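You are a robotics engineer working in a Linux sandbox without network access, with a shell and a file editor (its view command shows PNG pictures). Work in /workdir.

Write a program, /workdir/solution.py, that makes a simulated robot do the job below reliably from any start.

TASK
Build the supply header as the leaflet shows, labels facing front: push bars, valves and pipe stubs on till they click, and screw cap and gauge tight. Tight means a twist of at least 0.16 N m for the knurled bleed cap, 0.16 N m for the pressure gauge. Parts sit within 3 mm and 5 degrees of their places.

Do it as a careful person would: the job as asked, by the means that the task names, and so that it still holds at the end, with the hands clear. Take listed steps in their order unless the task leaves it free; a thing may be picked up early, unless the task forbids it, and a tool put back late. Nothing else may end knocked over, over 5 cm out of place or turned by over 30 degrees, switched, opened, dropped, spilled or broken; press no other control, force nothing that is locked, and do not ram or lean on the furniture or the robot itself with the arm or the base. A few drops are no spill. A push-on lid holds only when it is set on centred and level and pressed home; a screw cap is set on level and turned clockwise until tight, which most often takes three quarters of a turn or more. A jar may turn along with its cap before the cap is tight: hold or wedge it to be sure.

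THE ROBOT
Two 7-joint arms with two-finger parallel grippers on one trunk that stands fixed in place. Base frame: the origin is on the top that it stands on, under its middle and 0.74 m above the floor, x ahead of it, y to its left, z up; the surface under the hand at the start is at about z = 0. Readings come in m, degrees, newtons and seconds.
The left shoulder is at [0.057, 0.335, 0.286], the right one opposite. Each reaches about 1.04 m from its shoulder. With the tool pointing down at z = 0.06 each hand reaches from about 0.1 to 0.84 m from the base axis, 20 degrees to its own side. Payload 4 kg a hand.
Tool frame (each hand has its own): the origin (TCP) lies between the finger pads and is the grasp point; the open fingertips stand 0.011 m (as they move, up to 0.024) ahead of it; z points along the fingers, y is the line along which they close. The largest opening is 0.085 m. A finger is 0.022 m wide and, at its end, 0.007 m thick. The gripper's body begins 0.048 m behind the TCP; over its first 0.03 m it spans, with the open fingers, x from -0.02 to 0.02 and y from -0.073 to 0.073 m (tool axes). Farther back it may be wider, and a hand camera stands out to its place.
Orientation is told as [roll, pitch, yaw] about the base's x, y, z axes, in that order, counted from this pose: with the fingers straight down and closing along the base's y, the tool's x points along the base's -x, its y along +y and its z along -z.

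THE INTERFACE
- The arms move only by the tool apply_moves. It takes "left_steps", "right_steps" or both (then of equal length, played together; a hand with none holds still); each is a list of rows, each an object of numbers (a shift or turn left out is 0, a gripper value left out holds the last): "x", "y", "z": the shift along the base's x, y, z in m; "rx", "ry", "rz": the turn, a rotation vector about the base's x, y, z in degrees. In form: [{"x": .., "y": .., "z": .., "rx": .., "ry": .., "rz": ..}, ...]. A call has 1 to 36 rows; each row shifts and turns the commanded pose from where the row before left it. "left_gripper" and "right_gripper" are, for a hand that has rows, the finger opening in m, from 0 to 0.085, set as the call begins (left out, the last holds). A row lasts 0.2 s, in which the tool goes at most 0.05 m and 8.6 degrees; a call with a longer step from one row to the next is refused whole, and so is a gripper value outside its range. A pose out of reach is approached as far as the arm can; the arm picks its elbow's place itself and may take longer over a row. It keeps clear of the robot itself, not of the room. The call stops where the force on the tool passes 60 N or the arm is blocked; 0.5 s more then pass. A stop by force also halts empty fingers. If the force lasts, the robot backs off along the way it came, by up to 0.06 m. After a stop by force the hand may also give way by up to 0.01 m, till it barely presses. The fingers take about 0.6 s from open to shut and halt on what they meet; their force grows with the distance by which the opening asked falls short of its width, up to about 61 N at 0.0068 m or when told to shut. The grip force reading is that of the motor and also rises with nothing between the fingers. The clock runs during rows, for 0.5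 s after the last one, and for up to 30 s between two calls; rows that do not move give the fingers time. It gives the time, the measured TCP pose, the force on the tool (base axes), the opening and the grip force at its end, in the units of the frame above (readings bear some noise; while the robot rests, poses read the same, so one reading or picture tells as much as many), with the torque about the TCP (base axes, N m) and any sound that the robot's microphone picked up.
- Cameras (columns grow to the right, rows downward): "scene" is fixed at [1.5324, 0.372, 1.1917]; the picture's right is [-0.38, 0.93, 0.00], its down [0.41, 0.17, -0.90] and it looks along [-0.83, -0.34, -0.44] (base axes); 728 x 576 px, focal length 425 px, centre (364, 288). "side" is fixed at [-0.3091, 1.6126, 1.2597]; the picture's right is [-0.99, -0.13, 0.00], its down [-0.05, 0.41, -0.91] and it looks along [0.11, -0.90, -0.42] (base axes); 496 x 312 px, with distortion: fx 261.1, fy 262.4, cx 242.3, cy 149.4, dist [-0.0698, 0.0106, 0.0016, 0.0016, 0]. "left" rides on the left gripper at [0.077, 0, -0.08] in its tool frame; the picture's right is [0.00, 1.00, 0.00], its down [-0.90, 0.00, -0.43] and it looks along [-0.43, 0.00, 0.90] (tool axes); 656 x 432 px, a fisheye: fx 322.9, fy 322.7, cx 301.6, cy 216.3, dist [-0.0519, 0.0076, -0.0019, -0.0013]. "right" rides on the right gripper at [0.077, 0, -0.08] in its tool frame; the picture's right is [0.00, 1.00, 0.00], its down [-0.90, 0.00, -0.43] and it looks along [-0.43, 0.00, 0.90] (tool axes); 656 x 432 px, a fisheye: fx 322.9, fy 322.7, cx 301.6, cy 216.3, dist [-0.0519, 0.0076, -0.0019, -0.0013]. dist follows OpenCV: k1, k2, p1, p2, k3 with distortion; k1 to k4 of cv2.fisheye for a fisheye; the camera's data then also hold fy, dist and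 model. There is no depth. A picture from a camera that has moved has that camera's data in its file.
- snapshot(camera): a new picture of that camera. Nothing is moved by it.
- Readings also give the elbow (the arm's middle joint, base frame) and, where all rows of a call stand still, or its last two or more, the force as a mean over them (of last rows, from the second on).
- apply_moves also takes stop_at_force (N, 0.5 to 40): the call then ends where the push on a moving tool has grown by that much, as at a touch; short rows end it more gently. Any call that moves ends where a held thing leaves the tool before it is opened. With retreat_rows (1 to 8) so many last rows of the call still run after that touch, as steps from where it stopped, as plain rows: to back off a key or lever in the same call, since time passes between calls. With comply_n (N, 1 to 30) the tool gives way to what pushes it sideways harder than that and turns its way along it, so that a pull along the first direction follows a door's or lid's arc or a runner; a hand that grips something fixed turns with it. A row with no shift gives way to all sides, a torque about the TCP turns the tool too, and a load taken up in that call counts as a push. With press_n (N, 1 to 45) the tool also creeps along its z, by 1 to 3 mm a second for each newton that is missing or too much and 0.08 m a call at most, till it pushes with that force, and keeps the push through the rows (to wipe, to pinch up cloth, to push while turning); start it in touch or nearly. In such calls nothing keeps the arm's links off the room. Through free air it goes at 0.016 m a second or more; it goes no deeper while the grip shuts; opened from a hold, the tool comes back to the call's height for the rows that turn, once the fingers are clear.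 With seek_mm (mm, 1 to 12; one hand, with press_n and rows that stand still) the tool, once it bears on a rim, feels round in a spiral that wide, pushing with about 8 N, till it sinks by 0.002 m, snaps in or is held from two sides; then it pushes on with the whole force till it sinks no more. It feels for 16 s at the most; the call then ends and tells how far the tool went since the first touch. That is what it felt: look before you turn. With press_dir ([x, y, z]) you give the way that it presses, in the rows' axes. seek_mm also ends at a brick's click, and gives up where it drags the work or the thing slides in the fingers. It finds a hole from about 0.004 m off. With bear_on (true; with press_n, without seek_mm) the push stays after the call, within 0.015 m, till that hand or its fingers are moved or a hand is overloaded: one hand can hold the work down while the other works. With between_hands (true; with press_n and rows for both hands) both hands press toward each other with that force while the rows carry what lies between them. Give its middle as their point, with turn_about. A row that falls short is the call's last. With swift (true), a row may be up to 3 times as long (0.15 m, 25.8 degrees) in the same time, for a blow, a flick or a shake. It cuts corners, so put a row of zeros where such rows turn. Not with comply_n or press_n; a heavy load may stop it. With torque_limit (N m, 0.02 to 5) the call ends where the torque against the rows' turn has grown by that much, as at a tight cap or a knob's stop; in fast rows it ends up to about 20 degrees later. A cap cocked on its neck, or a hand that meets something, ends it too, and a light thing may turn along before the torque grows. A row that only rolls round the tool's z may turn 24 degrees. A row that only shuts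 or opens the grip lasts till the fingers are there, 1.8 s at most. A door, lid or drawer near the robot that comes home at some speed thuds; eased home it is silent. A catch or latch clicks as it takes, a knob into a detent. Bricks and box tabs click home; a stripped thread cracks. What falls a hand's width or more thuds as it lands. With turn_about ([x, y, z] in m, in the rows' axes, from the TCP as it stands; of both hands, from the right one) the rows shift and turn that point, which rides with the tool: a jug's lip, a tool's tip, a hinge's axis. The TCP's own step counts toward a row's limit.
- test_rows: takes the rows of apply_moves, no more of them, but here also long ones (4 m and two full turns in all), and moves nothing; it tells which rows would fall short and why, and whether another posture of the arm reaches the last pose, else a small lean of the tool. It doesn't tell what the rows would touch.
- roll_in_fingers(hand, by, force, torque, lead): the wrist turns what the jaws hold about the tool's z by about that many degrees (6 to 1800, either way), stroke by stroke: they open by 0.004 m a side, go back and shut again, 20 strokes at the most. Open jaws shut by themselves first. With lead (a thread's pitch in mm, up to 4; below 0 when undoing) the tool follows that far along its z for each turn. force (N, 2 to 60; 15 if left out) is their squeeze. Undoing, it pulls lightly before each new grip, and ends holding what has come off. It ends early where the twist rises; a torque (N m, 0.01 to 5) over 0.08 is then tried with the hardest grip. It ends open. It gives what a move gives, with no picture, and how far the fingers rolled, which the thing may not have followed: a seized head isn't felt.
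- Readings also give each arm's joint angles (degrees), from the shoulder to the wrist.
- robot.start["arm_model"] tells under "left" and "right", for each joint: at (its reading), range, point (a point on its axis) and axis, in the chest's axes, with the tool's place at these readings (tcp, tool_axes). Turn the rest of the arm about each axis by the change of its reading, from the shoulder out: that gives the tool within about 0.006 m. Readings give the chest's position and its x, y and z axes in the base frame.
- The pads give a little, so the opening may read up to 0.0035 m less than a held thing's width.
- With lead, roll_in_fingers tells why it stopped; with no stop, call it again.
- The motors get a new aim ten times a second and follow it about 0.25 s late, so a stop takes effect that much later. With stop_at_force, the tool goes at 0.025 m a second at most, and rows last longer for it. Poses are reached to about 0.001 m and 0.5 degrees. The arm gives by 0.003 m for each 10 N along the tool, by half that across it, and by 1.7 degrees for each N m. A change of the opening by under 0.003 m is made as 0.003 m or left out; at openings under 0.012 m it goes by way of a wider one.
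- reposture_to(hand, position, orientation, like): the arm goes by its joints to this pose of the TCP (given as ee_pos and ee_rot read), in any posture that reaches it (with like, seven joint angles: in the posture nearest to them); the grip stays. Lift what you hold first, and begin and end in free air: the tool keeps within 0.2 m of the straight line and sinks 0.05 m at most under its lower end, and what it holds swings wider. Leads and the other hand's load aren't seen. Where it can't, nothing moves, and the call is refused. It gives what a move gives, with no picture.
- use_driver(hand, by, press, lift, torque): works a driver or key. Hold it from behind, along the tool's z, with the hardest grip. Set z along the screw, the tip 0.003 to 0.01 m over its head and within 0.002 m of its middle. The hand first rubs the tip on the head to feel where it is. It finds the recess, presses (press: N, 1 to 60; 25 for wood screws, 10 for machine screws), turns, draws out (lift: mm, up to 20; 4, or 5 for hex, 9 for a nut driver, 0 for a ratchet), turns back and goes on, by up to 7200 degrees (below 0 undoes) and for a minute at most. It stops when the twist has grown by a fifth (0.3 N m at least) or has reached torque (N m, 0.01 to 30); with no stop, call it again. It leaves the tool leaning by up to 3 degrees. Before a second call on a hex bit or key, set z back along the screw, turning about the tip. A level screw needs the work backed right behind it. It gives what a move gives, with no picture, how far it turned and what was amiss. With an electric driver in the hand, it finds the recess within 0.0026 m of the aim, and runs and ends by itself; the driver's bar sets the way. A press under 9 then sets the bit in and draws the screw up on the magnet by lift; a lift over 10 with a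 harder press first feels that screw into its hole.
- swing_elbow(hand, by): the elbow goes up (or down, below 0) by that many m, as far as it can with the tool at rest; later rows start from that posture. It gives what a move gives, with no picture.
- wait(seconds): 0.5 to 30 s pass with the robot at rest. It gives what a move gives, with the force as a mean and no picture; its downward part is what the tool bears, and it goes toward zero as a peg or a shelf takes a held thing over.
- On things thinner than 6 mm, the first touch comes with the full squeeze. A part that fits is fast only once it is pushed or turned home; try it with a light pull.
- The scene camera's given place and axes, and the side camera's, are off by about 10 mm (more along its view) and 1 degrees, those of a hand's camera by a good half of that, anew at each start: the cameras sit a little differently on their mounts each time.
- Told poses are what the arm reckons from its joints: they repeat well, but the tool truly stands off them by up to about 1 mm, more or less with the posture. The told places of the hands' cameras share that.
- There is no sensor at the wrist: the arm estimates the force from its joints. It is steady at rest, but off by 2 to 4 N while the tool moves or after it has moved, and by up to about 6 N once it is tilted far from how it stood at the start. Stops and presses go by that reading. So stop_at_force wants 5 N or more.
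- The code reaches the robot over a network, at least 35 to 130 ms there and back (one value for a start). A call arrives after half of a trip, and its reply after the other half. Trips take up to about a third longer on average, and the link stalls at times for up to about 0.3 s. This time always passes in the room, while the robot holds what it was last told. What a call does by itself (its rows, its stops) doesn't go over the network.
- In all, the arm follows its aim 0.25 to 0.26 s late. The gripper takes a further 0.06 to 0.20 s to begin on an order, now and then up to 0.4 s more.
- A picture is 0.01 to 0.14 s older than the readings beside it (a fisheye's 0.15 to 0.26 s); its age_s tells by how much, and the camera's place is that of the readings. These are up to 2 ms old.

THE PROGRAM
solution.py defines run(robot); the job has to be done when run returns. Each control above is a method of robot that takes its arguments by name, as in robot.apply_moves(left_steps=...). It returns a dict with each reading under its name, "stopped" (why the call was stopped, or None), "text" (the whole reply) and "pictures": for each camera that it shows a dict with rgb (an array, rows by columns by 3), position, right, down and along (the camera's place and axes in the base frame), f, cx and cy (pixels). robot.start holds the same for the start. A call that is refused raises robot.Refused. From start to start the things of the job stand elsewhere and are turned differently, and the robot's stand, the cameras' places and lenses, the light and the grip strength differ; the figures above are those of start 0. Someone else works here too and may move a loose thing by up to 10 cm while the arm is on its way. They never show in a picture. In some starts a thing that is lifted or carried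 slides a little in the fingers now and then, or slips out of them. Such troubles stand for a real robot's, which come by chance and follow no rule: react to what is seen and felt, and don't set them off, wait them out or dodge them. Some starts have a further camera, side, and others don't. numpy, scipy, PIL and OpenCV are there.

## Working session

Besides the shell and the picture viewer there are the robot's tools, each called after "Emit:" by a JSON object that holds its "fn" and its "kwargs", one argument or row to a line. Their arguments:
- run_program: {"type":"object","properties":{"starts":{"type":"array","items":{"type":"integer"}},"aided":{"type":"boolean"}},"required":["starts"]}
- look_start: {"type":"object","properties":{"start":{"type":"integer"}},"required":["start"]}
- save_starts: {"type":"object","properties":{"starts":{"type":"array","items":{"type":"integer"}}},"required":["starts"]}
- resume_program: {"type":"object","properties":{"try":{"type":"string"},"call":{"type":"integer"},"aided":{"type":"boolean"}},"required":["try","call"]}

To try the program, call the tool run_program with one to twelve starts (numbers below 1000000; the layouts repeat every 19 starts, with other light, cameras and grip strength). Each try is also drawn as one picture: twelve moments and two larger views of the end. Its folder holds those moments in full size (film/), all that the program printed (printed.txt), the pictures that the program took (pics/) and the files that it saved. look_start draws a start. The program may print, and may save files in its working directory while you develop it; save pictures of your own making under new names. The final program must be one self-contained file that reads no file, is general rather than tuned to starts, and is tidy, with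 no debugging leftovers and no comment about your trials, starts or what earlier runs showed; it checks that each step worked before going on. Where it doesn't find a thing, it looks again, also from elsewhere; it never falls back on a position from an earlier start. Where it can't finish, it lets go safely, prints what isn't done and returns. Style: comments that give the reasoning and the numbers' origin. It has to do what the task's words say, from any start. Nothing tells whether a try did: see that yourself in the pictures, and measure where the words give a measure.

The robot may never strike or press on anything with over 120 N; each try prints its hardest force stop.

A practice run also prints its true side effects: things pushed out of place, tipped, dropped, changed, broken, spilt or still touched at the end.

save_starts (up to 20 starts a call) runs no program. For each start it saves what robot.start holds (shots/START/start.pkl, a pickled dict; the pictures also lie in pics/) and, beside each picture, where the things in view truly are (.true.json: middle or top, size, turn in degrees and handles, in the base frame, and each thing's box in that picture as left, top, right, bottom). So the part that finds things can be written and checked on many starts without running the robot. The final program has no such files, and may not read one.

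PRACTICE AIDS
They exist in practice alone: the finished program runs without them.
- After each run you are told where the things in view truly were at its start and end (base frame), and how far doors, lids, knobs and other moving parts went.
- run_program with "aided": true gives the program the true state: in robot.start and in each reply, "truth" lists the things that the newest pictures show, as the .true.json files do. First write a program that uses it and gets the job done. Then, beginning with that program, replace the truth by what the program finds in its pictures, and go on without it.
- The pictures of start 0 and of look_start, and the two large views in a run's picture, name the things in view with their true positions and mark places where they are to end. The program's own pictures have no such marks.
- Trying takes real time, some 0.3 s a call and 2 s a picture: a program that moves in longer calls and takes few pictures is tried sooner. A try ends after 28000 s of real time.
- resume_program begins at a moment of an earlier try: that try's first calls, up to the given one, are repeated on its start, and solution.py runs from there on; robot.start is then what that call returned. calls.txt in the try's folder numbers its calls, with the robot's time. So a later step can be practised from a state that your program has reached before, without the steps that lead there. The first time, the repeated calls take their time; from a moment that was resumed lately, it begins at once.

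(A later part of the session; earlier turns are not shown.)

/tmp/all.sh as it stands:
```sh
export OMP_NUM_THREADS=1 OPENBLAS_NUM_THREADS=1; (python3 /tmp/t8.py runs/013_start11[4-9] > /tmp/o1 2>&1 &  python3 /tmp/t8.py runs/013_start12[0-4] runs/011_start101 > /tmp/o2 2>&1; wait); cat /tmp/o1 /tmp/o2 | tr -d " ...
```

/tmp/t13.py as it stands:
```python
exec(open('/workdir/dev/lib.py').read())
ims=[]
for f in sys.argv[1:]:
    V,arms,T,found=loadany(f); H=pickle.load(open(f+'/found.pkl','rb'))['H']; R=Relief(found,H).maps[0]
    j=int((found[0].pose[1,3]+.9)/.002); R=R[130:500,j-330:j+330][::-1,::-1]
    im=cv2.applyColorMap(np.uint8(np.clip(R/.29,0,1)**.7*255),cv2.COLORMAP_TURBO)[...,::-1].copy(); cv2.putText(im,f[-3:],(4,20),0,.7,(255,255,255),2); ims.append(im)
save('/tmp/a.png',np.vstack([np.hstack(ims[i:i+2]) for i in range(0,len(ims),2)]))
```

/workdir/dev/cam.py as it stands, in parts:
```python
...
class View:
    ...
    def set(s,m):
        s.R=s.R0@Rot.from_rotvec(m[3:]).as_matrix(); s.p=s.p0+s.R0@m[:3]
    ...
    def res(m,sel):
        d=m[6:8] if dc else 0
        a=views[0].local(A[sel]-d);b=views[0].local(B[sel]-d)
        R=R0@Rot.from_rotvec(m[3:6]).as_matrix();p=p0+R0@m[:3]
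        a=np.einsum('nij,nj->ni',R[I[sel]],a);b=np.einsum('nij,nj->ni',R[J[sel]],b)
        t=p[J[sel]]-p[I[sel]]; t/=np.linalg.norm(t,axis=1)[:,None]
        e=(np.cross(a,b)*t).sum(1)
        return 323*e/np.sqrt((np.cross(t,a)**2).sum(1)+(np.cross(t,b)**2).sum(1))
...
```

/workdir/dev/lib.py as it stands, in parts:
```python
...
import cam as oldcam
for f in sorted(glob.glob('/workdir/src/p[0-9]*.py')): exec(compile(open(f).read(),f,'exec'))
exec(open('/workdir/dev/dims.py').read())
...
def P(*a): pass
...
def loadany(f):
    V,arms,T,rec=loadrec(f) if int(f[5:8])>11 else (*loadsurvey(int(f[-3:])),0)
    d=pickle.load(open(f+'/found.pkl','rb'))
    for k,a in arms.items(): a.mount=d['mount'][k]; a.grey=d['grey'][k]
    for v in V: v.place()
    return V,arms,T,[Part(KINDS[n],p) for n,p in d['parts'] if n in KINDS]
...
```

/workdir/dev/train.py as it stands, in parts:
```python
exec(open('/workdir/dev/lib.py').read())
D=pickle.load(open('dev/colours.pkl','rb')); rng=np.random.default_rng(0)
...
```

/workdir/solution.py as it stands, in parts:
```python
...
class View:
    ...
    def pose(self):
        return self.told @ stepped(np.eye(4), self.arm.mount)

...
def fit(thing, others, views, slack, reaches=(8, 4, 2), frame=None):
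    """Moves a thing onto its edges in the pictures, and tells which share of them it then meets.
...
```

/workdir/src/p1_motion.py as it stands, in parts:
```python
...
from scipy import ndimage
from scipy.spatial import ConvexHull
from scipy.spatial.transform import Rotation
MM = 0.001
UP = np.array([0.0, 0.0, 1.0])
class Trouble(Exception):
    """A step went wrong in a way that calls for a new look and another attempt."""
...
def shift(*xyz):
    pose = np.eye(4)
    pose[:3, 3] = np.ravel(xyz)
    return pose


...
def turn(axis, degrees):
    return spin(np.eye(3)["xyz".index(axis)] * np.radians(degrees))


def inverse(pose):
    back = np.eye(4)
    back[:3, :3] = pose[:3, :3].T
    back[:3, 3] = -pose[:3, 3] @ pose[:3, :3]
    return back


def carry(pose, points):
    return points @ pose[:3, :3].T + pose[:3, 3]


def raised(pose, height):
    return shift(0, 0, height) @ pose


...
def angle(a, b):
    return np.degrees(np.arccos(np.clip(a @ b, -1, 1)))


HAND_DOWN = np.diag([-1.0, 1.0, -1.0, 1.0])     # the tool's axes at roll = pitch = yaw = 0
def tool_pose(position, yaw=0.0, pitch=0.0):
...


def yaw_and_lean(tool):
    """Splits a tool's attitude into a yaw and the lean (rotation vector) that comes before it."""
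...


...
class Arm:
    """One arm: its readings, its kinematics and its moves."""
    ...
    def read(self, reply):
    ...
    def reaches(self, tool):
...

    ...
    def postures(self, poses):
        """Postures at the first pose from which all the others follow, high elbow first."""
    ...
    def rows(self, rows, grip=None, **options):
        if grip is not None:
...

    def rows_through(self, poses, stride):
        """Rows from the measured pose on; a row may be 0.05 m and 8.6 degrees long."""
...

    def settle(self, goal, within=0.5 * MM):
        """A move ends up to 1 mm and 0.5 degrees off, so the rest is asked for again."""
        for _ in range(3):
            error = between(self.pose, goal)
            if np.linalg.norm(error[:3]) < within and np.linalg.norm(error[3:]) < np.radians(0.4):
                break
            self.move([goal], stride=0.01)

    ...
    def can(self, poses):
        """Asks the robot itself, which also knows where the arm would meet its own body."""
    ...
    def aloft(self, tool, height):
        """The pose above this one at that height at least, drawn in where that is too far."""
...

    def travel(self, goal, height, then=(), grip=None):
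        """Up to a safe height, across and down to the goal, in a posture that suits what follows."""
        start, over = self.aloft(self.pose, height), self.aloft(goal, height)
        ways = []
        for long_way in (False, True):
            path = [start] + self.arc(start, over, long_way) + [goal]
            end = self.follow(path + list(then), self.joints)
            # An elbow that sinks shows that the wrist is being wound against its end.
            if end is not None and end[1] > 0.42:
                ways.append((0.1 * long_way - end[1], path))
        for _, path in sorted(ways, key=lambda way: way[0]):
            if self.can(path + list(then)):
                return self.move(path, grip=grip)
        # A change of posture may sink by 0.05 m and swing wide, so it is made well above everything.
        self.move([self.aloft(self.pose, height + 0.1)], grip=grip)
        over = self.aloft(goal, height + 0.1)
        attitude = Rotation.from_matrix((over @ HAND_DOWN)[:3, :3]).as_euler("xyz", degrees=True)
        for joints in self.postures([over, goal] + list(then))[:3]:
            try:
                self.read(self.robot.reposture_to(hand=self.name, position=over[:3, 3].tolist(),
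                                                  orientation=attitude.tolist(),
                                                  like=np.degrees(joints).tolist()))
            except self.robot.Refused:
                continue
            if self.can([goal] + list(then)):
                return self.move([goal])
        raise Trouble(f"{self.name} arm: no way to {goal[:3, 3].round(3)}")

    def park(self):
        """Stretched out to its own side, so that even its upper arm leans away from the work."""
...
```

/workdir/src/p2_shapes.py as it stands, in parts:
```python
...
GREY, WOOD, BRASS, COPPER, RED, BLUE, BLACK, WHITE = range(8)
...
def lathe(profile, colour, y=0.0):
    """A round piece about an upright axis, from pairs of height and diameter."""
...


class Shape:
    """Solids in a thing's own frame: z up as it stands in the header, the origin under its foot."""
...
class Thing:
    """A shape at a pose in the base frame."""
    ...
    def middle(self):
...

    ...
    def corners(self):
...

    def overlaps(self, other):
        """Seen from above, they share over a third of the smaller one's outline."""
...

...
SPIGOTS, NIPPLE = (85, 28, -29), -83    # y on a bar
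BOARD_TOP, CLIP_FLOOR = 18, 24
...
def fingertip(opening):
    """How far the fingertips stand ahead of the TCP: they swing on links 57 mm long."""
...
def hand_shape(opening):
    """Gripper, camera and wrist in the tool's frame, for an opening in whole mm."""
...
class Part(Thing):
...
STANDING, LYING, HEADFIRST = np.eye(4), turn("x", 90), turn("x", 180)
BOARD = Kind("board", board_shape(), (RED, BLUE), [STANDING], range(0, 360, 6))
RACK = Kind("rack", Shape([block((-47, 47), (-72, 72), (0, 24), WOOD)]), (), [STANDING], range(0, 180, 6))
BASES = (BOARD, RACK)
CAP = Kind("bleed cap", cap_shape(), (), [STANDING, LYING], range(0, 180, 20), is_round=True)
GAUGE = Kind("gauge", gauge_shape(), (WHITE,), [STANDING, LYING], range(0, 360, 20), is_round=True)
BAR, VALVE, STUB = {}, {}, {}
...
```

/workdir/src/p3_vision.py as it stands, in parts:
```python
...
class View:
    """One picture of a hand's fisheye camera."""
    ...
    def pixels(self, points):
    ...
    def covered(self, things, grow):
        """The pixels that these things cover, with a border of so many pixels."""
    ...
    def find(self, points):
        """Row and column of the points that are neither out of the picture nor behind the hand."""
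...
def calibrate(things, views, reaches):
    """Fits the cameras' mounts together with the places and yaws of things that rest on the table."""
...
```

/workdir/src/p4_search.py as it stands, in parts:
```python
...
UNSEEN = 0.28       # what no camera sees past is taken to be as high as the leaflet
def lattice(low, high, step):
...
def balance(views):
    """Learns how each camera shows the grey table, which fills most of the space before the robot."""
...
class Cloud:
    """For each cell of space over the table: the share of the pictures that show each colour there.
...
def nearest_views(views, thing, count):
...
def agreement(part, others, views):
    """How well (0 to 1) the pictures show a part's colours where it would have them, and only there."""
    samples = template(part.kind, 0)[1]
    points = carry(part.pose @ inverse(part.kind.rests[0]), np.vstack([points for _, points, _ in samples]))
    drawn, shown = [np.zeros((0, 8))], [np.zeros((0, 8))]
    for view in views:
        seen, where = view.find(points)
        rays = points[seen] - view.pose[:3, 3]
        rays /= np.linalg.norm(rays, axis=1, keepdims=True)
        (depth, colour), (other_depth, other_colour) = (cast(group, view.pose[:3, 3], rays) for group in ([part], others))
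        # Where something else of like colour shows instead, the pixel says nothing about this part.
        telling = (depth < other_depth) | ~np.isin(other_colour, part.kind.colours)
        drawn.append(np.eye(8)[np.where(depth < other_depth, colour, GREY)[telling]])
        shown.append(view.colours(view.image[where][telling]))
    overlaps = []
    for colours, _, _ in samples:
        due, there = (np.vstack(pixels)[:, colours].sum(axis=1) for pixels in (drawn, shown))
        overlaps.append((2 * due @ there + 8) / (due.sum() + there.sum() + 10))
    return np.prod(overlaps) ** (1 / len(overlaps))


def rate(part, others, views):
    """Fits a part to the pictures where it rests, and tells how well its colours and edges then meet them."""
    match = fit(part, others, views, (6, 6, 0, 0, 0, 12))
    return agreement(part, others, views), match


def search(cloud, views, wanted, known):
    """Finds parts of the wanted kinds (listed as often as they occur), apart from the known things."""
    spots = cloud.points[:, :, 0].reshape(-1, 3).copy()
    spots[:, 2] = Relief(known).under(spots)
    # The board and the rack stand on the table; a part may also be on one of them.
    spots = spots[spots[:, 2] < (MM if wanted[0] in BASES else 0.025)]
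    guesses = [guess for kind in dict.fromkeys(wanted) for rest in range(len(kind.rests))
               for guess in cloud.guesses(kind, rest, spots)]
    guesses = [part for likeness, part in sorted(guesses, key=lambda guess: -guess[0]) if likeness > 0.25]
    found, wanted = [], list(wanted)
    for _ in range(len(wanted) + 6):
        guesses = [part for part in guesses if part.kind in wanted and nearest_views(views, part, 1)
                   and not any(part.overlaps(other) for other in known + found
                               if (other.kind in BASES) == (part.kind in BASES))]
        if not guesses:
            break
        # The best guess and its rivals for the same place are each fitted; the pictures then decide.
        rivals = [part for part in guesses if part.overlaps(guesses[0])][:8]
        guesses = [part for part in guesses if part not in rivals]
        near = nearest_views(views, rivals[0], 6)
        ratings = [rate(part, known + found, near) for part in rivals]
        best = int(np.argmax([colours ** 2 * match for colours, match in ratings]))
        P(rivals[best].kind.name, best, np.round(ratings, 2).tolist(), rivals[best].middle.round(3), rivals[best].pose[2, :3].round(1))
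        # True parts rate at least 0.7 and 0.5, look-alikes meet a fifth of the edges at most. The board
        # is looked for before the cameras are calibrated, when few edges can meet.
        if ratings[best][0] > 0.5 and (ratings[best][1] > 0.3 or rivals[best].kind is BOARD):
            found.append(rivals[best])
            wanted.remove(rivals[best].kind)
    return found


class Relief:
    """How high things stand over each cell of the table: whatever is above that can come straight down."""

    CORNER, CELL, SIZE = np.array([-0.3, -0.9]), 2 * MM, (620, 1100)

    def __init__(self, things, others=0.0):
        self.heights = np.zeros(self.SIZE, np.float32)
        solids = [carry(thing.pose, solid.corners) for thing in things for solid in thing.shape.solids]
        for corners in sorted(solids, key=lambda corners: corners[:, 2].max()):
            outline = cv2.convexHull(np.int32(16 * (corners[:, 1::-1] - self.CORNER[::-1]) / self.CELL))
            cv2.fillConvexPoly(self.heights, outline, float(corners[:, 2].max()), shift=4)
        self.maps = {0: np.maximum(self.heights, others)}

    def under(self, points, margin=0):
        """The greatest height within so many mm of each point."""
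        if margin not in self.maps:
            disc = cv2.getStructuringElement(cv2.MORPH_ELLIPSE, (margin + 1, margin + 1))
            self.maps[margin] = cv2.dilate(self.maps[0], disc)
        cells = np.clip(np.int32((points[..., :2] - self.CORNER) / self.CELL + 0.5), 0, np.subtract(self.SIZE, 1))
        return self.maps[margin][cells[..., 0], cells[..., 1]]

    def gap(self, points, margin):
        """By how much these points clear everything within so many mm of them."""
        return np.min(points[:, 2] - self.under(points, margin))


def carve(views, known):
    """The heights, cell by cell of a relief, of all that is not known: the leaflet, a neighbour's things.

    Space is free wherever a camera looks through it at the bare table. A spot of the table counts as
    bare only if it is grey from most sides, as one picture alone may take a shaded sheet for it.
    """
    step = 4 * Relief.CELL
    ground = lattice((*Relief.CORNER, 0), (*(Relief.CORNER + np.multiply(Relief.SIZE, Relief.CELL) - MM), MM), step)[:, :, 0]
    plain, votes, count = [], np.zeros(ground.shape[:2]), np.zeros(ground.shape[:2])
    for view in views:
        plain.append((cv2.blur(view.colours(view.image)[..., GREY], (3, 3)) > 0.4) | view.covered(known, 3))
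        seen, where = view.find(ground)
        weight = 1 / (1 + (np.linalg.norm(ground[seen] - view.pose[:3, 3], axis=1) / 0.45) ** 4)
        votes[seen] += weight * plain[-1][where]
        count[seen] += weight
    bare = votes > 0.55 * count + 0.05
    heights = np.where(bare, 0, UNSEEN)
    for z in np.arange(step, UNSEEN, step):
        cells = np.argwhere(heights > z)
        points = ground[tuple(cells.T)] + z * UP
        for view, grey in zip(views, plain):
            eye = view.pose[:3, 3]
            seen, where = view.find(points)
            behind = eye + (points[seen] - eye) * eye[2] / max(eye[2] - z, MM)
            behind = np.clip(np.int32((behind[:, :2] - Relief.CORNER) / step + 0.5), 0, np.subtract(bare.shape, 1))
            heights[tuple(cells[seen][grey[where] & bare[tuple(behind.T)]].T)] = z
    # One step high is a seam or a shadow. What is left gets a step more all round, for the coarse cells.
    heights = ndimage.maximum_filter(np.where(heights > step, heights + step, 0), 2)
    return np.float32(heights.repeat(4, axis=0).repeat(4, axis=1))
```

View /tmp/a.png

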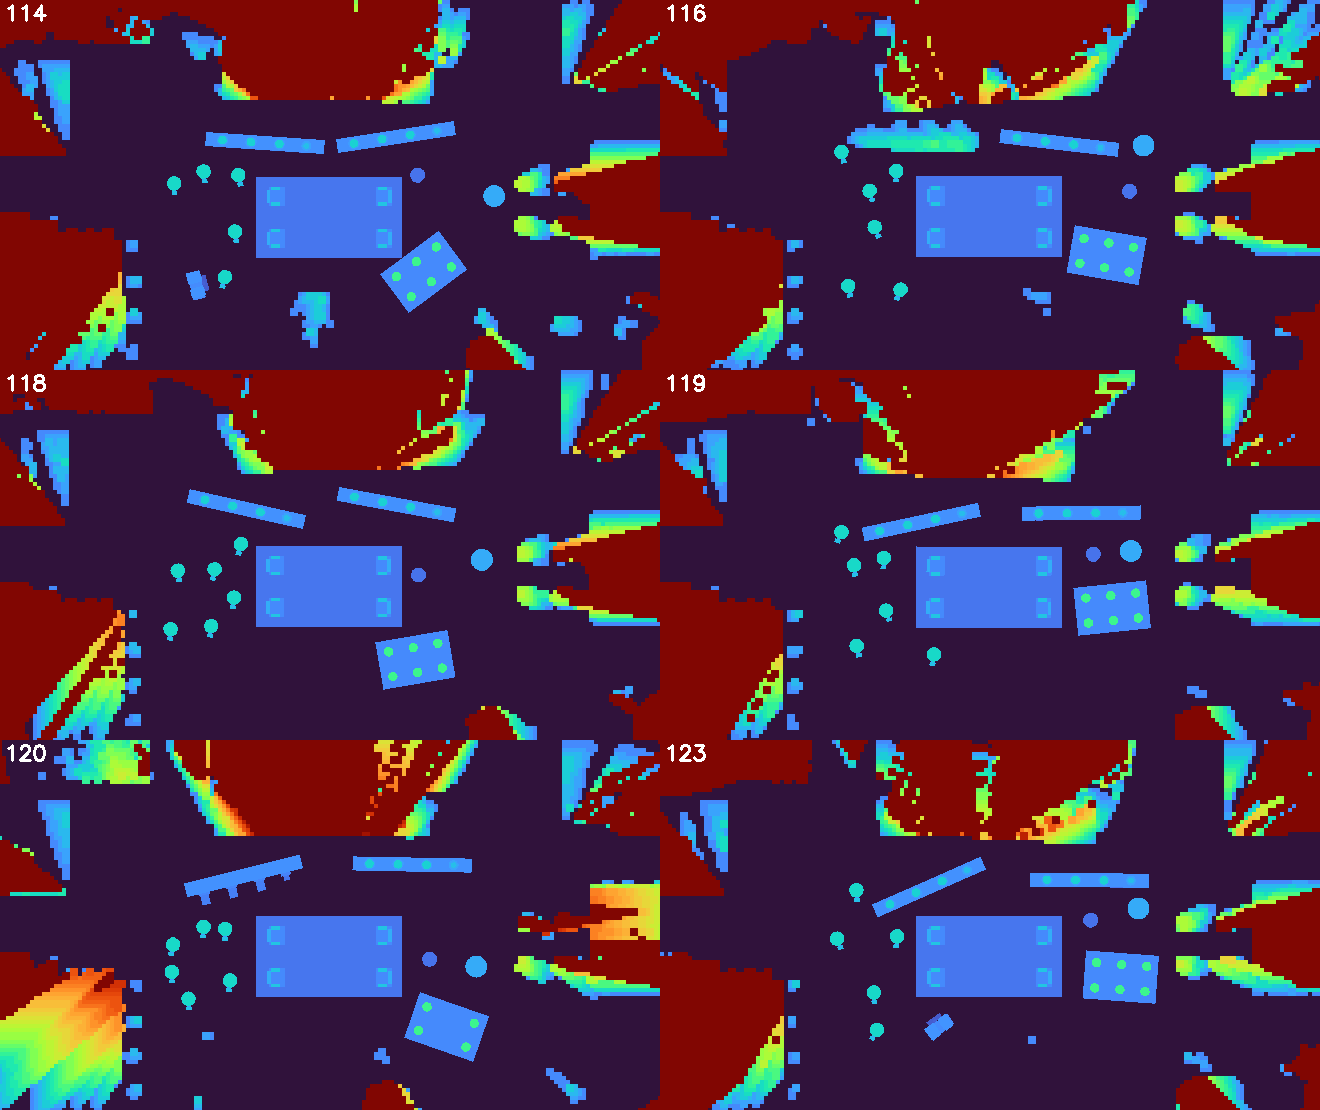

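```bash
cd /workdir && export OMP_NUM_THREADS=1 OPENBLAS_NUM_THREADS=1 && cat > /tmp/t14.py <<'E'
exec(open('/workdir/dev/lib.py').read())
for f in sys.argv[1:]:
    V,arms,T,found=loadany(f); y=found[0].pose[1,3]; res=[]
    g=lattice((-.17,.01,0),(.17,.16,MM),.003).reshape(-1,3)
    for x0 in np.arange(.46,.54,.004):
      for a in range(10,50,2):
        p=np.c_[x0+g[:,1]*np.tan(np.radians(a)),y+g[:,0],g[:,1]]; I=[]
        for v in V:
            s,w=v.find(p)
            if s.mean()>.6: i=np.full(len(p),np.nan); i[s]=np.log(v.image[w].sum(1)+20); I.append(i-np.nanmean(i))
        res.append((np.nanmean(np.nanvar(I,0))/np.nanvar(I),round(x0,3),a,len(I)))
    print(f,sorted(res)[:3])
    for p in [q for q in found if 'bar' in q.kind.name]: print(p.kind.name,p.middle.round(3))
E
python3 /tmp/t14.py runs/013_start116 runs/013_start118 runs/013_start123 2>/dev/null
cat > /tmp/t15.py <<'E'
exec(open('/workdir/dev/lib.py').read().replace("exec(compile(open(f).read(),f,'exec'))","exec(compile(open(f).read().replace('    return np.prod(overlaps)','    print(np.round(overlaps,2)); return np.prod(overlaps)'),f,'exec'))"))
for f in ('runs/013_start116','runs/013_start124'):
  V,arms,T,found=loadany(f); t=[t for t in T if 'bar' in t['name'] and t['tilt']>5][0]; print(t)
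  for k in BAR.values():
    p=Part(k,shift(*t['centre'][:2],0)@turn('z',t['yaw']+90)@k.rests[2]); print(k.name,rate(p,found,nearest_views(V,p,6)))
E
python3 /tmp/t15.py
```

```text
runs/013_start116 [(np.float64(0.0), np.float64(0.508), 48, 1), (np.float64(0.0), np.float64(0.512), 46, 1), (np.float64(0.0), np.float64(0.512), 48, 1)]
blue bar [0.413 0.258 0.025]
runs/013_start118 [(np.float64(0.0), np.float64(0.5), 48, 1), (np.float64(0.0), np.float64(0.504), 48, 1), (np.float64(0.0), np.float64(0.508), 46, 1)]
red bar [0.421 0.464 0.025]
blue bar [0.43  0.164 0.025]
runs/013_start123 [(np.float64(0.0), np.float64(0.508), 48, 1), (np.float64(0.0), np.float64(0.512), 48, 1), (np.float64(0.0), np.float64(0.516), 46, 1)]
red bar [0.405 0.521 0.025]
blue bar [0.419 0.2   0.025]
{'name': 'hot header bar', 'centre': [0.419, 0.54, 0.013], 'size': [0.236, 0.026, 0.05], 'yaw': 89.0, 'tilt': 90, 'foot_top_z': [0.0, 0.026]}
[0.92 0.81 0.07]
red bar (np.float64(0.3664773166889207), np.float64(0.8374603174603175))
[0.9  0.81 0.12]
blue bar (np.float64(0.44373526090063753), np.float64(0.8374603174603175))
{'name': 'cold header bar', 'centre': [0.425, -0.046, 0.013], 'size': [0.236, 0.026, 0.05], 'yaw': 100.0, 'tilt': 90, 'foot_top_z': [0.0, 0.026]}
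[0.92 0.71 0.04]
red bar (np.float64(0.3005026058417388), np.float64(0.8095518867924528))
[0.9  0.71 0.09]
blue bar (np.float64(0.39007923384214443), np.float64(0.8095518867924528))
```

```bash
cd /workdir && export OMP_NUM_THREADS=1 OPENBLAS_NUM_THREADS=1 && cat > /tmp/t14.py <<'E'
exec(open('/workdir/dev/lib.py').read())
for f in sys.argv[1:]:
    V,arms,T,found=loadany(f); y=found[0].pose[1,3]; res=[]
    g=lattice((-.17,.01,0),(.17,.12,MM),.003).reshape(-1,3)
    for x0 in np.arange(.47,.53,.003):
      for a in range(10,50,2):
        p=np.c_[x0+g[:,1]*np.tan(np.radians(a)),y+g[:,0],g[:,1]]; I=[]
        for v in V:
            s,w=v.find(p); i=np.full(len(p),np.nan)
            if s.mean()>.2: i[s]=np.log(v.image[w].sum(1)+20); I.append(i-np.nanmean(i))
        I=np.array(I); ok=np.isfinite(I).sum(0)>=2
        if ok.mean()>.5: res.append((round(float(np.mean(np.nanvar(I[:,ok],0,ddof=1))/np.nanvar(I[:,ok])),3),round(float(x0),3),a,len(I)))
    print(f,sorted(res)[:3])
E
python3 /tmp/t14.py runs/013_start116 runs/013_start118 runs/013_start123 runs/013_start120 2>/dev/null
```

```text
runs/013_start116 [(0.451, 0.482, 28, 8), (0.451, 0.485, 26, 8), (0.455, 0.482, 30, 8)]
runs/013_start118 [(0.306, 0.491, 28, 8), (0.309, 0.494, 26, 8), (0.314, 0.488, 30, 8)]
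runs/013_start123 [(0.344, 0.491, 30, 8), (0.348, 0.494, 28, 8), (0.353, 0.488, 32, 8)]
runs/013_start120 [(0.194, 0.494, 30, 9), (0.194, 0.497, 28, 9), (0.202, 0.497, 30, 9)]
```

```bash
cd /workdir && python3 - <<'E'
s=open('src/p4_search.py').read()
s=s.replace("from x","from x")
a=s.index('    overlaps = []'); b=s.index('def rate(')
s=s[:a]+'''    drawn, shown, overlaps = np.vstack(drawn), np.vstack(shown), []
    for colours, _, _ in samples:
        due, there = (pixels[:, colours].sum(axis=1) for pixels in (drawn, shown))
        # A twentieth of the pixels are put down to the wrong colour, so a hidden mark tells nothing.
        doubt = 8 + 0.05 * drawn[:, part.kind.colours].sum()
        overlaps.append((2 * due @ there + doubt) / (due.sum() + there.sum() + doubt + 2))
    return np.prod(overlaps) ** (1 / len(overlaps))


'''+s[b:]
a=s.index('def rate('); b=s.index('class Relief')
s=s[:a]+'''def search(cloud, views, wanted, known):
    """Finds parts of one shape, apart from the known things; the wanted kinds are listed as often as they occur."""
    spots = cloud.points[:, :, 0].reshape(-1, 3).copy()
    spots[:, 2] = Relief(known).under(spots)
    # The board and the rack stand on the table; a part may also be on one of them.
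    spots = spots[spots[:, 2] < (MM if wanted[0] in BASES else 0.025)]
    guesses = [guess for kind in dict.fromkeys(wanted) for rest in range(len(kind.rests))
               for guess in cloud.guesses(kind, rest, spots)]
    guesses = [part for likeness, part in sorted(guesses, key=lambda guess: -guess[0]) if likeness > 0.25]
    found, misses = [], 0
    while len(found) < len(wanted) and misses < 6:
        guesses = [part for part in guesses if nearest_views(views, part, 1)
                   and not any(part.overlaps(other) for other in known + found
                               if (other.kind in BASES) == (part.kind in BASES))]
        if not guesses:
            break
        # The best guess and its rivals for the same place are each fitted; the pictures then decide.
        rivals = [part for part in guesses if part.overlaps(guesses[0])][:8]
        near = nearest_views(views, rivals[0], 6)
        edges = np.array([fit(part, known + found, near, (6, 6, 0, 0, 0, 12)) for part in rivals])
        colours = np.array([agreement(part, known + found, near) for part in rivals])
        best = np.argmax(colours ** 2 * edges)
        P('   ', rivals[best].kind.name, best, np.round([colours[best], edges[best]], 2), rivals[best].middle.round(3), rivals[best].pose[2, :3].round(1))
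        # True parts rate over 0.6 in both, look-alikes meet a quarter of the edges at most. The board
        # is looked for before the cameras are calibrated, when few edges can meet.
        if colours[best] > 0.5 and (edges[best] > 0.4 or wanted[0] is BOARD):
            found.append(rivals[best])
        else:
            guesses, misses = [part for part in guesses if part not in rivals], misses + 1
    if len(set(wanted)) > 1 and found:
        # Red and blue are dealt out together, which also settles a bar that lies on its label.
        likeness = [[agreement(Part(kind, part.pose), known, nearest_views(views, part, 6)) for kind in wanted]
                    for part in found]
        found = [Part(wanted[j], found[i].pose) for i, j in zip(*linear_sum_assignment(likeness, maximize=True))]
    return found


'''+s[b:]
s=s.replace('''            self.maps[margin] = cv2.dilate(self.maps[0], disc)''','''            self.maps[margin] = cv2.dilate(self.maps[0] + np.float32(self.maps[0] > 0) * (margin / 3 * MM), disc)''')
s=s.replace('"""The greatest height within so many mm of each point."""','"""The height under each point, with all things grown by so many mm sideways and a third of that up."""')
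s=s.replace('''        self.heights = np.zeros(self.SIZE, np.float32)
''','''        heights = np.zeros(self.SIZE, np.float32)
''').replace("cv2.fillConvexPoly(self.heights,","cv2.fillConvexPoly(heights,").replace("np.maximum(self.heights, others)","np.maximum(heights, others)")
a=s.index("    plain, votes, count ="); b=s.index("    for z in np.arange(step")
s=s[:a]+'''    plain, votes = [], np.zeros(ground.shape[:2] + (3,))
    for view in views:
        colours = cv2.blur(view.colours(view.image), (3, 3))
        plain.append((colours[..., GREY] > 0.4) | view.covered(known, 3))
        seen, where = view.find(ground)
        weight = 1 / (1 + (np.linalg.norm(ground[seen] - view.pose[:3, 3], axis=1) / 0.45) ** 4)
        votes[seen] += weight[:, None] * np.c_[plain[-1][where], colours[where][:, WHITE], np.ones(len(weight))]
    bare, white = votes[..., 0] > 0.55 * votes[..., 2] + 0.05, votes[..., 1] / (votes[..., 2] + 0.01)
    heights = np.where(bare, 0, UNSEEN)
    # The white leaflet hides all the table behind it, but leans back by 29 degrees from its foot.
    leaflet, rise = ndimage.uniform_filter(white, 9) > 0.15, np.zeros(bare.shape[1])
    for row in range(len(bare)):
        rise = np.where(bare[row], 0, rise + step / np.tan(np.radians(29)))
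        heights[row] = np.where(leaflet[row], np.minimum(heights[row], rise), heights[row])
'''+s[b:]
open('src/p4_search.py','w').write(s)
s=open('src/p1_motion.py').read()
s=s.replace("from scipy.spatial import ConvexHull","from scipy.optimize import linear_sum_assignment\nfrom scipy.spatial import ConvexHull")
s=s.replace('''    def settle(self''','''    def touch(self, goal, force):
        """Goes slowly toward the goal till it is there or meets that much force."""
        return self.rows(self.rows_through([goal], 0.005), stop_at_force=force)

    def press(self, force, rows=8, **options):
        return self.rows([{}] * rows, press_n=force, press_dir=[0, 0, -1], **options)

    def rise(self, height):
        """Straight up and slowly, as when fingers or a part have to come clear of something."""
        self.move([raised(self.pose, height)], stride=0.015)

    def settle(self''')
s=s.replace('''        # A change of posture may sink by 0.05 m and swing wide, so it is made well above everything.
        self.move([self.aloft(self.pose, height + 0.1)], grip=grip)
        over = self.aloft(goal, height + 0.1)
''','''        # A change of posture may sink by 0.05 m and swing wide, so it is made well above the leaflet.
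        self.move([start, self.aloft(self.pose, 0.38)], grip=grip)
        over = self.aloft(goal, 0.38)
''').replace('''            if self.can([goal] + list(then)):
                return self.move([goal])''','''            if self.can([self.aloft(goal, height), goal] + list(then)):
                return self.move([self.aloft(goal, height), goal])''')
open('src/p1_motion.py','w').write(s)
E
cat > src/p5_bench.py <<'E'


# ----------------------------------------------------------------------------------------------
# The bench: what stands where
# ----------------------------------------------------------------------------------------------

# Camera places for one arm's half of a survey: x, distance sideways from the board, z, the tool's
# yaw from the arm's own direction, and its pitch. The yaws stay within one turn of the wrist.
# The second round looks from other sides and farther afield.
LOOKOUTS = (((0.27, 0.27, 0.32, -60, 15), (0.27, 0.0, 0.31, -60, 5), (0.42, 0.05, 0.34, -180, 15),
             (0.38, 0.27, 0.33, -180, 10), (0.22, 0.24, 0.32, -300, 10), (0.27, 0.0, 0.3, -300, 15)),
            ((0.2, 0.42, 0.35, -60, 20), (0.33, 0.15, 0.32, -90, 10), (0.42, -0.05, 0.35, -150, 20),
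             (0.42, 0.38, 0.36, -180, 20), (0.44, 0.17, 0.35, -220, 20), (0.24, 0.1, 0.33, -290, 20),
             (0.3, 0.35, 0.34, -300, 5)))
CAMERA = shift(0.077, 0, -0.08)     # in the tool's frame
GROUPS = ([RACK], [*BAR.values()], [*VALVE.values()] * 3, [GAUGE], [*STUB.values()] * 3, [CAP])


class Bench:
    """The arms, and all that is known of the things before them."""

    def __init__(self, robot):
        self.robot = robot
        self.arms = Arm(robot, "right"), Arm(robot, "left")
        self.board, self.fitted, self.loose, self.clutter = None, [], [], 0.0
        self.rounds = itertools.cycle(LOOKOUTS)
        # The arms' feet and the mast between them are as grey as the table, so no picture finds them.
        column = Shape([lathe([(0, 100), (UNSEEN / MM, 100)], GREY)])
        self.feet = [Thing(column, shift(foot * [1, 1, 0])) for foot in (*(arm.shoulder for arm in self.arms), UP)]

    def things(self, but=None):
        return [thing for thing in [self.board] + self.fitted + self.loose if thing is not but]

    def relief(self, but=None):
        return Relief(self.things(but) + self.feet, self.clutter)

    def use(self, arm):
        """The other arm keeps out of the way while this one works."""
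        self.arms[arm is self.arms[0]].park()

    def look(self, arm):
        # A fisheye's picture is up to 0.26 s old, and the arm takes as long to come to rest.
        arm.read(self.robot.wait(seconds=0.5))
        return View(self.robot.snapshot(camera=arm.name)["pictures"][arm.name], arm)

    def tour(self, middle):
        """Pictures of both hands' cameras all round this y."""
        views, lookouts = [], next(self.rounds)
        for arm in sorted(self.arms, key=lambda arm: arm.parked):
            self.use(arm)
            for x, aside, z, yaw, pitch in lookouts:
                place = np.array([x, middle + np.sign(arm.shoulder[1]) * aside, z])
                outward = (place - arm.shoulder) * [1, 1, 0]
                # Neither too near the arm's own shoulder nor too far from it.
                reach = np.linalg.norm(outward)
                place += outward * (np.clip(reach, 0.24, 0.52) / reach - 1)
                try:
                    arm.travel(tool_pose(place, arm.azimuth(place) + yaw, pitch) @ inverse(CAMERA), 0.22, grip=0.085)
                except Trouble as trouble:
                    P('tour:', trouble)
                    continue    # the other pictures will do
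                views.append(self.look(arm))
        if len({view.arm for view in views}) < 2:
            raise Trouble("an arm could not go round for pictures")
        return views

    @staticmethod
    def find_board(views):
        balance(views)
        cloud = Cloud(views, (0.05, -0.5, 0), (0.55, 0.9, 0.05), 6 * MM)
        return next(iter(search(cloud, views, [BOARD], [])), None)

    def survey(self):
        """Finds afresh all that is not yet fitted. The first time, that also calibrates the cameras."""
        first = self.board is None
        if first:
            glimpse = self.find_board([View(self.robot.start["pictures"][arm.name], arm) for arm in self.arms])
            views = self.tour(glimpse.middle[1] if glimpse else np.mean([arm.home[1, 3] for arm in self.arms]))
            self.board = self.find_board(views)
            if self.board is None:
                raise Trouble("the board is not to be seen")
            calibrate([self.board], views, (12, 8, 4, 2, 2))
        else:
            views = self.tour(self.board.middle[1])
        y = self.board.middle[1]
        cloud = Cloud(views, (0.0, y - 0.55, 0), (0.56, y + 0.55, 0.08), 3.5 * MM)
        self.loose = []
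        for group in GROUPS:
            wanted = list(group)
            for part in self.fitted:
                if part.kind in wanted:
                    wanted.remove(part.kind)
            if wanted:
                self.loose += search(cloud, views, wanted, self.things())
        if first:
            calibrate(self.things(), views, (3, 2))
        self.clutter = carve(views, self.things())
        P('survey', len(self.loose), errors(self.loose))

    def confirm(self, view, spot, but):
        """Nothing that stood within a hand's reach of this spot has since been moved, perhaps into the way."""
        for part in self.loose:
            if part is not but and np.linalg.norm((part.middle - spot)[:2]) < 0.18:
                # A part that is there rates over 0.5 even from the worst side, one that is gone about 0.1.
                likeness = agreement(part, self.things(but=part), [view])
                P('      still', part.kind.name, round(likeness, 2)) if likeness < 0.55 else 0
                if likeness < 0.3:
                    raise Trouble(f"a {part.kind.name} is no longer where it was")
E
cat > src/p6_plan.py <<'E'


# ----------------------------------------------------------------------------------------------
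# Grasps, and the way from where a part rests to its seat
# ----------------------------------------------------------------------------------------------

HOVER = 0.08        # above a grasp, the fingertips clear the tallest loose part and the camera has it in the middle


class Grasp:
    """A way to hold a part. It is firm if the part can be pushed or screwed home in it.

    The fingers close level across the part's z axis and reach depth mm beyond the pivot; the hand is
    tilted about the line along which they close.
    """

    def __init__(self, kind, pivot, depth, azimuth, tilt, firm=False, frame=STANDING):
        tips = (frame @ shift(np.multiply(pivot, MM)) @ turn("z", azimuth) @ turn("y", tilt) @ HAND_DOWN
                @ shift(0, 0, depth * MM))
        points = carry(inverse(tips), np.vstack([solid.points for solid in kind.shape.solids]))
        # What lies between the pads (22 x 38 mm) decides the width, a valve's handle too.
        between_pads = ((np.abs(points[:, 0]) < 12 * MM) & (points[:, 2] < 0.5 * MM) & (points[:, 2] > -38 * MM)
                        & (np.abs(points[:, 1]) < 25 * MM))
        low, high = points[between_pads, 1].min(), points[between_pads, 1].max()
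        self.width, self.opening = high - low, high - low + 12 * MM
        self.pose = tips @ shift(0, (low + high) / 2, -fingertip(self.width))
        self.hand = hand_shape(round(self.opening / MM))
        self.firm = firm and abs(low + high) < MM
        points = carry(inverse(self.pose), kind.shape.skin)
        self.clear = not any((points @ solid.planes[:, :3].T + solid.planes[:, 3] < MM).all(axis=1).any()
                             for solid in self.hand.solids)
        # A valve's turn in the fingers shows only if its handle is on the camera's side.
        self.cost = 1.5 * (kind in VALVE.values() and self.pose[0, 0] > 0)


def deepest(height, lean):
    """How far leaning fingers may reach beyond a point at this height, and stay 2.5 mm off the top."""
    return (height - 2.5 - 11 * abs(np.sin(np.radians(lean)))) / np.cos(np.radians(lean))


@functools.cache
def grasps(kind):
    found = []
    if kind in BAR.values():
        for azimuth, tilt in itertools.product((90, 270), (0, 15, -15, 30, -30)):
            found.append(Grasp(kind, (0, 0, 16), deepest(15, tilt), azimuth, tilt, firm=True))
            # On its side, it is held in the same way between the two middle spigots.
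            found += [Grasp(kind, (0, 0, 3), deepest(15, tilt), azimuth, tilt, frame=shift(0, 0, 13 * MM) @ turn("y", side))
                      for side in (90, -90)]
        # Only by a spigot can it be set upright, with the fingers clear of both the table and the collar.
        for azimuth, tilt, y in itertools.product((0, 180), (45, -45), SPIGOTS[1:]):
            found.append(Grasp(kind, (0, y, 42), deepest(13, tilt), azimuth, tilt))
    else:
        # From above: a valve by its upper collar, so that the hand's links stay over its neighbours.
        if kind in VALVE.values():
            pivot, depth, tilts, azimuths = 42, 21, range(-30, 31, 15), (0, 15, -15, 30, -30, 180, 195, 165, 210, 150)
        elif kind in STUB.values():
            pivot, depth, tilts, azimuths = 56, 19, range(-30, 31, 10), (0,)
        else:
            pivot, depth, tilts, azimuths = (9, 7, (0,), (0,)) if kind is CAP else (26, 11, (0,), (0,))
        found += [Grasp(kind, (0, 0, pivot), depth, azimuth, tilt, firm=True) for azimuth in azimuths for tilt in tilts]
        # From the side or aslant, as it can be held while it lies; a valve then has its handle under a pad.
        length, radius = kind.shape.corners[:, 2].max() / MM, kind.shape.corners[:, 1].max() / MM
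        for azimuth, tilt in itertools.product((0,) if kind.round else (68, 112, 248, 292), (30, 45, 60, 90, 120, 135)):
            pivot = length / 2 + min(8.5, length / 4) * np.cos(np.radians(tilt))
            found += [Grasp(kind, (0, 0, pivot), deepest(radius, 90 - tilt), azimuth, side * tilt) for side in (1, -1)]
    return [grasp for grasp in found if grasp.clear]


def crowding(relief, points):
    """What it costs to have these points of the hand there: the nearer to other things, the more."""
    if relief.gap(points, 2) < 0.5 * MM:
        return np.inf
    return sum(cost for margin, cost in ((6, 3), (12, 1), (24, 0.5)) if relief.gap(points, margin) < 0.5 * MM)


class Place:
    """A pose of a part, with the cost and the tool's pose for holding it there by each arm and grasp."""

    def __init__(self, kind, pose, arms, relief, is_seat=False):
        self.pose, self.is_seat = pose, is_seat
        self.costs, self.tools = np.full((len(arms), len(grasps(kind))), np.inf), {}
        spins = range(0, 360, 15) if kind.round else (0,)
        for (g, grasp), spun in itertools.product(enumerate(grasps(kind)), [pose @ turn("z", s) for s in spins]):
            tool = spun @ grasp.pose
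            # The fingers close level, so that they come down on either side of the part.
            if abs(tool[2, 1]) > 0.1 or tool[2, 2] > -0.45 or (is_seat and not grasp.firm):
                continue
            able = [a for a, arm in enumerate(arms) if arm.reaches(tool) and arm.reaches(raised(tool, HOVER))]
            room = crowding(relief, carry(tool, grasp.hand.skin)) if able else np.inf
            for a in able:
                # An upright hand pushes straightest, and an arm is stiffest in the middle of its reach.
                stretch, lean = arms[a].stretch(tool), angle(tool[:3, 2], -UP)
                cost = (room + (1 + is_seat) * (lean / 30) ** 2 + 10 * max(0, stretch - 0.6) + 20 * max(0, 0.3 - stretch)
                        # The wrist has the most room to either side with the hand turned toward its own arm.
                        + 0.2 * np.cos(np.radians(yaw_and_lean(tool)[0] - arms[a].azimuth(tool[:3, 3]))) + 0.2)
                if cost < self.costs[a, g]:
                    self.costs[a, g], self.tools[a, g] = cost, tool


def free_places(part, bench, relief, count=50):
    """Poses in which the part could rest on the table or the board, with room all round."""
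    spots = lattice((0.13, bench.board.middle[1] - 0.34, 0), (0.46, bench.board.middle[1] + 0.35, MM), 0.02).reshape(-1, 3)
    spots[:, 2] = relief.under(spots)
    spots = spots[(spots[:, 2] < (BOARD_TOP + 1) * MM) & (relief.under(spots, 24) < spots[:, 2] + 9 * MM)]
    places = []
    for rest in part.kind.rests:
        skin, fitting = carry(rest, part.shape.skin[::3]), []
        for index in np.random.default_rng(0).permutation(len(spots) * 12)[:3000]:
            pose = shift(spots[index // 12]) @ turn("z", 30 * (index % 12))
            points = carry(pose, skin)
            level = np.abs(relief.under(points) - pose[2, 3]).max() < MM
            if level and relief.under(points, 12).max() < pose[2, 3] + 5 * MM and points[:, 2].min() > pose[2, 3] - MM:
                fitting.append(pose @ rest)
                if len(fitting) == (3 * count if rest is part.kind.rests[0] and not part.kind.round else count):
                    break
        places += [Place(part.kind, pose, bench.arms, relief) for pose in fitting]
    return places


class Move:
    """One arm takes a part with one grasp from where it rests to another place."""

    def __init__(self, cost, part, arm, grasp, start, end, place):
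        self.cost, self.part, self.arm, self.grasp, self.place = cost, part, arm, grasp, place
        self.start, self.end = start, end       # the tool's poses

    def possible(self):
        return all(self.arm.postures([raised(tool, HOVER), tool]) for tool in (self.start, self.end))


DETOUR = 6      # the cost of setting a part down on the way: worth it to avoid a tight squeeze at both ends


def first_move(part, seat, bench, via_table):
    """The first move of the cheapest way to the seat, which may lead over up to three places on the table."""
    relief = bench.relief(but=part)
    here = Place(part.kind, part.pose, bench.arms, relief)
    places = [Place(part.kind, seat, bench.arms, relief, is_seat=True)]
    if via_table:
        places += free_places(part, bench, relief)
    extra = np.add.outer([0.3 * arm.parked for arm in bench.arms], [grasp.cost for grasp in grasps(part.kind)])
    costs = np.array([place.costs + extra for place in places])
    onward = np.r_[0, np.full(len(places) - 1, np.inf)]
    for _ in range(3):
        arrival = (costs + onward[:, None, None]).min(axis=0)
        onward[1:] = (costs[1:] + arrival).min(axis=(1, 2), initial=np.inf) + DETOUR
    totals = here.costs + costs + onward[:, None, None]
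    for index in np.argsort(totals, axis=None)[:12]:
        p, a, g = np.unravel_index(index, totals.shape)
        if totals[p, a, g] < np.inf:
            move = Move(totals[p, a, g], part, bench.arms[a], grasps(part.kind)[g], here.tools[a, g],
                        places[p].tools[a, g], places[p])
            if move.possible():
                return move
    return None


def choose_move(kind, seat, bench):
    """The first move for whichever loose part of this kind gets to the seat most easily."""
    parts = [part for part in bench.loose if part.kind is kind]
    if not parts:
        raise Trouble(f"no {kind.name} is to be seen")
    for via_table in (False, True):
        moves = [move for move in (first_move(part, seat, bench, via_table) for part in parts) if move]
        best = min(moves, key=lambda move: move.cost, default=None)
        if best and (via_table or best.cost < 1.5 * DETOUR):
            return best
    raise Trouble(f"no {kind.name} can be got to its seat")
E
cat >> dev/lib.py <<'E'
def errors(*a): return ''
def loadbench(f):
    V,arms,T,found=loadany(f); rec=pickle.load(open(f+'/rec.pkl','rb'))
    class Rb: start=rec[0]['start']
    B=Bench(Rb); B.board=found[0]; B.loose=found[1:]; B.clutter=pickle.load(open(f+'/found.pkl','rb'))['H']
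    return B,V,T
E
bash /tmp/all.sh; python3 /tmp/t13.py runs/013_start11[46] runs/013_start12[04]
```

```text
Traceback (most recent call last):
  File "/tmp/t8.py", line 18, in <module>
    acc=[(a[0],*a[2][a[1]]) for a in L]; low={}
                ~~~~^^^^^^
IndexError: invalid index to scalar variable.
Traceback (most recent call last):
  File "/tmp/t8.py", line 18, in <module>
    acc=[(a[0],*a[2][a[1]]) for a in L]; low={}
                ~~~~^^^^^^
IndexError: invalid index to scalar variable.
```

View /tmp/a.png

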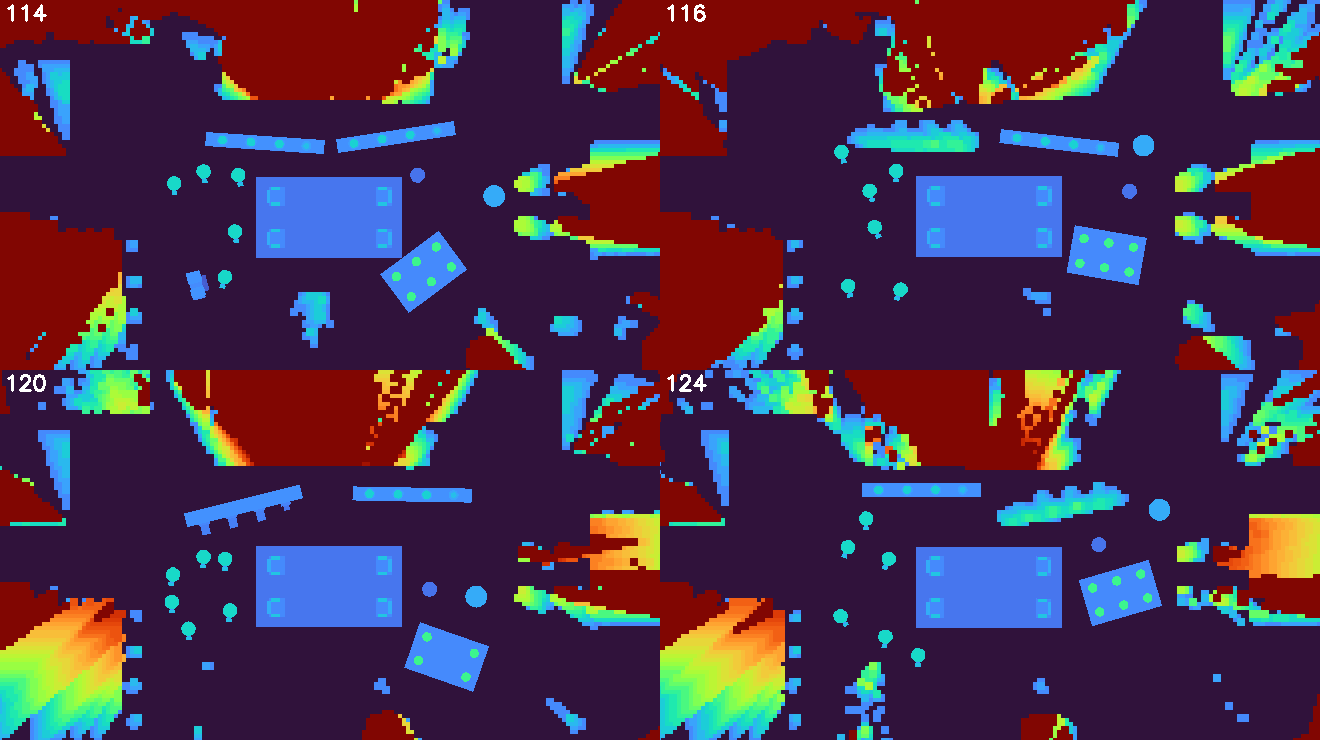

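```bash
cd /workdir && export OMP_NUM_THREADS=1 OPENBLAS_NUM_THREADS=1 && sed -i 's/acc=\[(a\[0\],\*a\[2\]\[a\[1\]\]) for a in L\]/acc=[(a[1],*a[3]) for a in L]/' /tmp/t8.py && bash /tmp/all.sh | cut -c1-230
```

```text
114 t [11  8 45  2  4] [] board1:0.87/0.35 rack1:0.85/0.81 bar2:0.78/0.82 valve6:0.66/0.77 gauge1:0.88/0.87 stub6:0.68/0.86 cap1:0.93/0.95
115 t [ 8  7 36  2  4] [] board1:0.86/0.36 rack1:0.86/0.87 bar2:0.79/0.76 valve6:0.84/0.8 gauge1:0.87/0.81 stub6:0.75/0.78 cap1:0.81/0.92
116 t [ 8  5 41  2  4] [(bleed cap, 2.3, 0, 0), (gauge, 2.1, 0, 0)] board1:0.85/0.4 rack1:0.84/0.87 bar2:0.85/0.82 valve7:0.54/0.15 gauge1:0.79/0.89 stub6:0.68/0.81 cap1:0.86/0.89
117 t [ 7  6 37  2  4] [] board1:0.85/0.25 rack1:0.84/0.83 bar2:0.76/0.82 valve6:0.84/0.8 gauge1:0.86/0.9 stub6:0.78/0.88 cap1:0.86/0.92
118 t [ 8  6 44  2  4] [] board1:0.88/0.38 rack1:0.84/0.76 bar2:0.78/0.82 valve6:0.87/0.85 gauge1:0.85/0.88 stub6:0.76/0.86 cap1:0.86/0.91
119 t [ 7  6 36  2  4] [] board1:0.84/0.35 rack1:0.87/0.85 bar2:0.79/0.81 valve6:0.85/0.82 gauge1:0.86/0.81 stub6:0.67/0.9 cap1:0.84/0.95
120 t [12  7 47  2  4] [] board1:0.74/0.23 rack1:0.81/0.8 bar2:0.79/0.79 valve6:0.86/0.81 gauge1:0.89/0.9 stub6:0.8/0.88 cap1:0.77/0.96
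121 t [ 9  7 41  2  4] [] board1:0.88/0.29 rack1:0.86/0.86 bar2:0.78/0.79 valve6:0.81/0.82 gauge1:0.89/0.87 stub6:0.7/0.86 cap1:0.86/0.94
122 t [ 9  5 37  3  5] [] board1:0.9/0.33 rack1:0.82/0.78 bar2:0.79/0.74 valve6:0.81/0.74 gauge1:0.89/0.91 stub6:0.77/0.82 cap1:0.91/0.97
123 t [ 9  5 43  2  4] [] board1:0.81/0.24 rack1:0.87/0.83 bar2:0.77/0.79 valve6:0.83/0.74 gauge1:0.87/0.78 stub6:0.67/0.86 cap1:0.9/0.95
124 t [ 9  5 43  2  4] [] board1:0.88/0.4 rack1:0.82/0.82 bar2:0.78/0.81 valve7:0.57/0.13 gauge1:0.87/0.94 stub6:0.74/0.69 cap1:0.85/0.96
101 t [ 8  6 47  2  4] [] board1:0.9/0.3 rack1:0.82/0.83 bar2:0.81/0.7 valve6:0.8/0.74 gauge1:0.86/0.83 stub7:0.16/0.18 cap1:0.81/0.94
```

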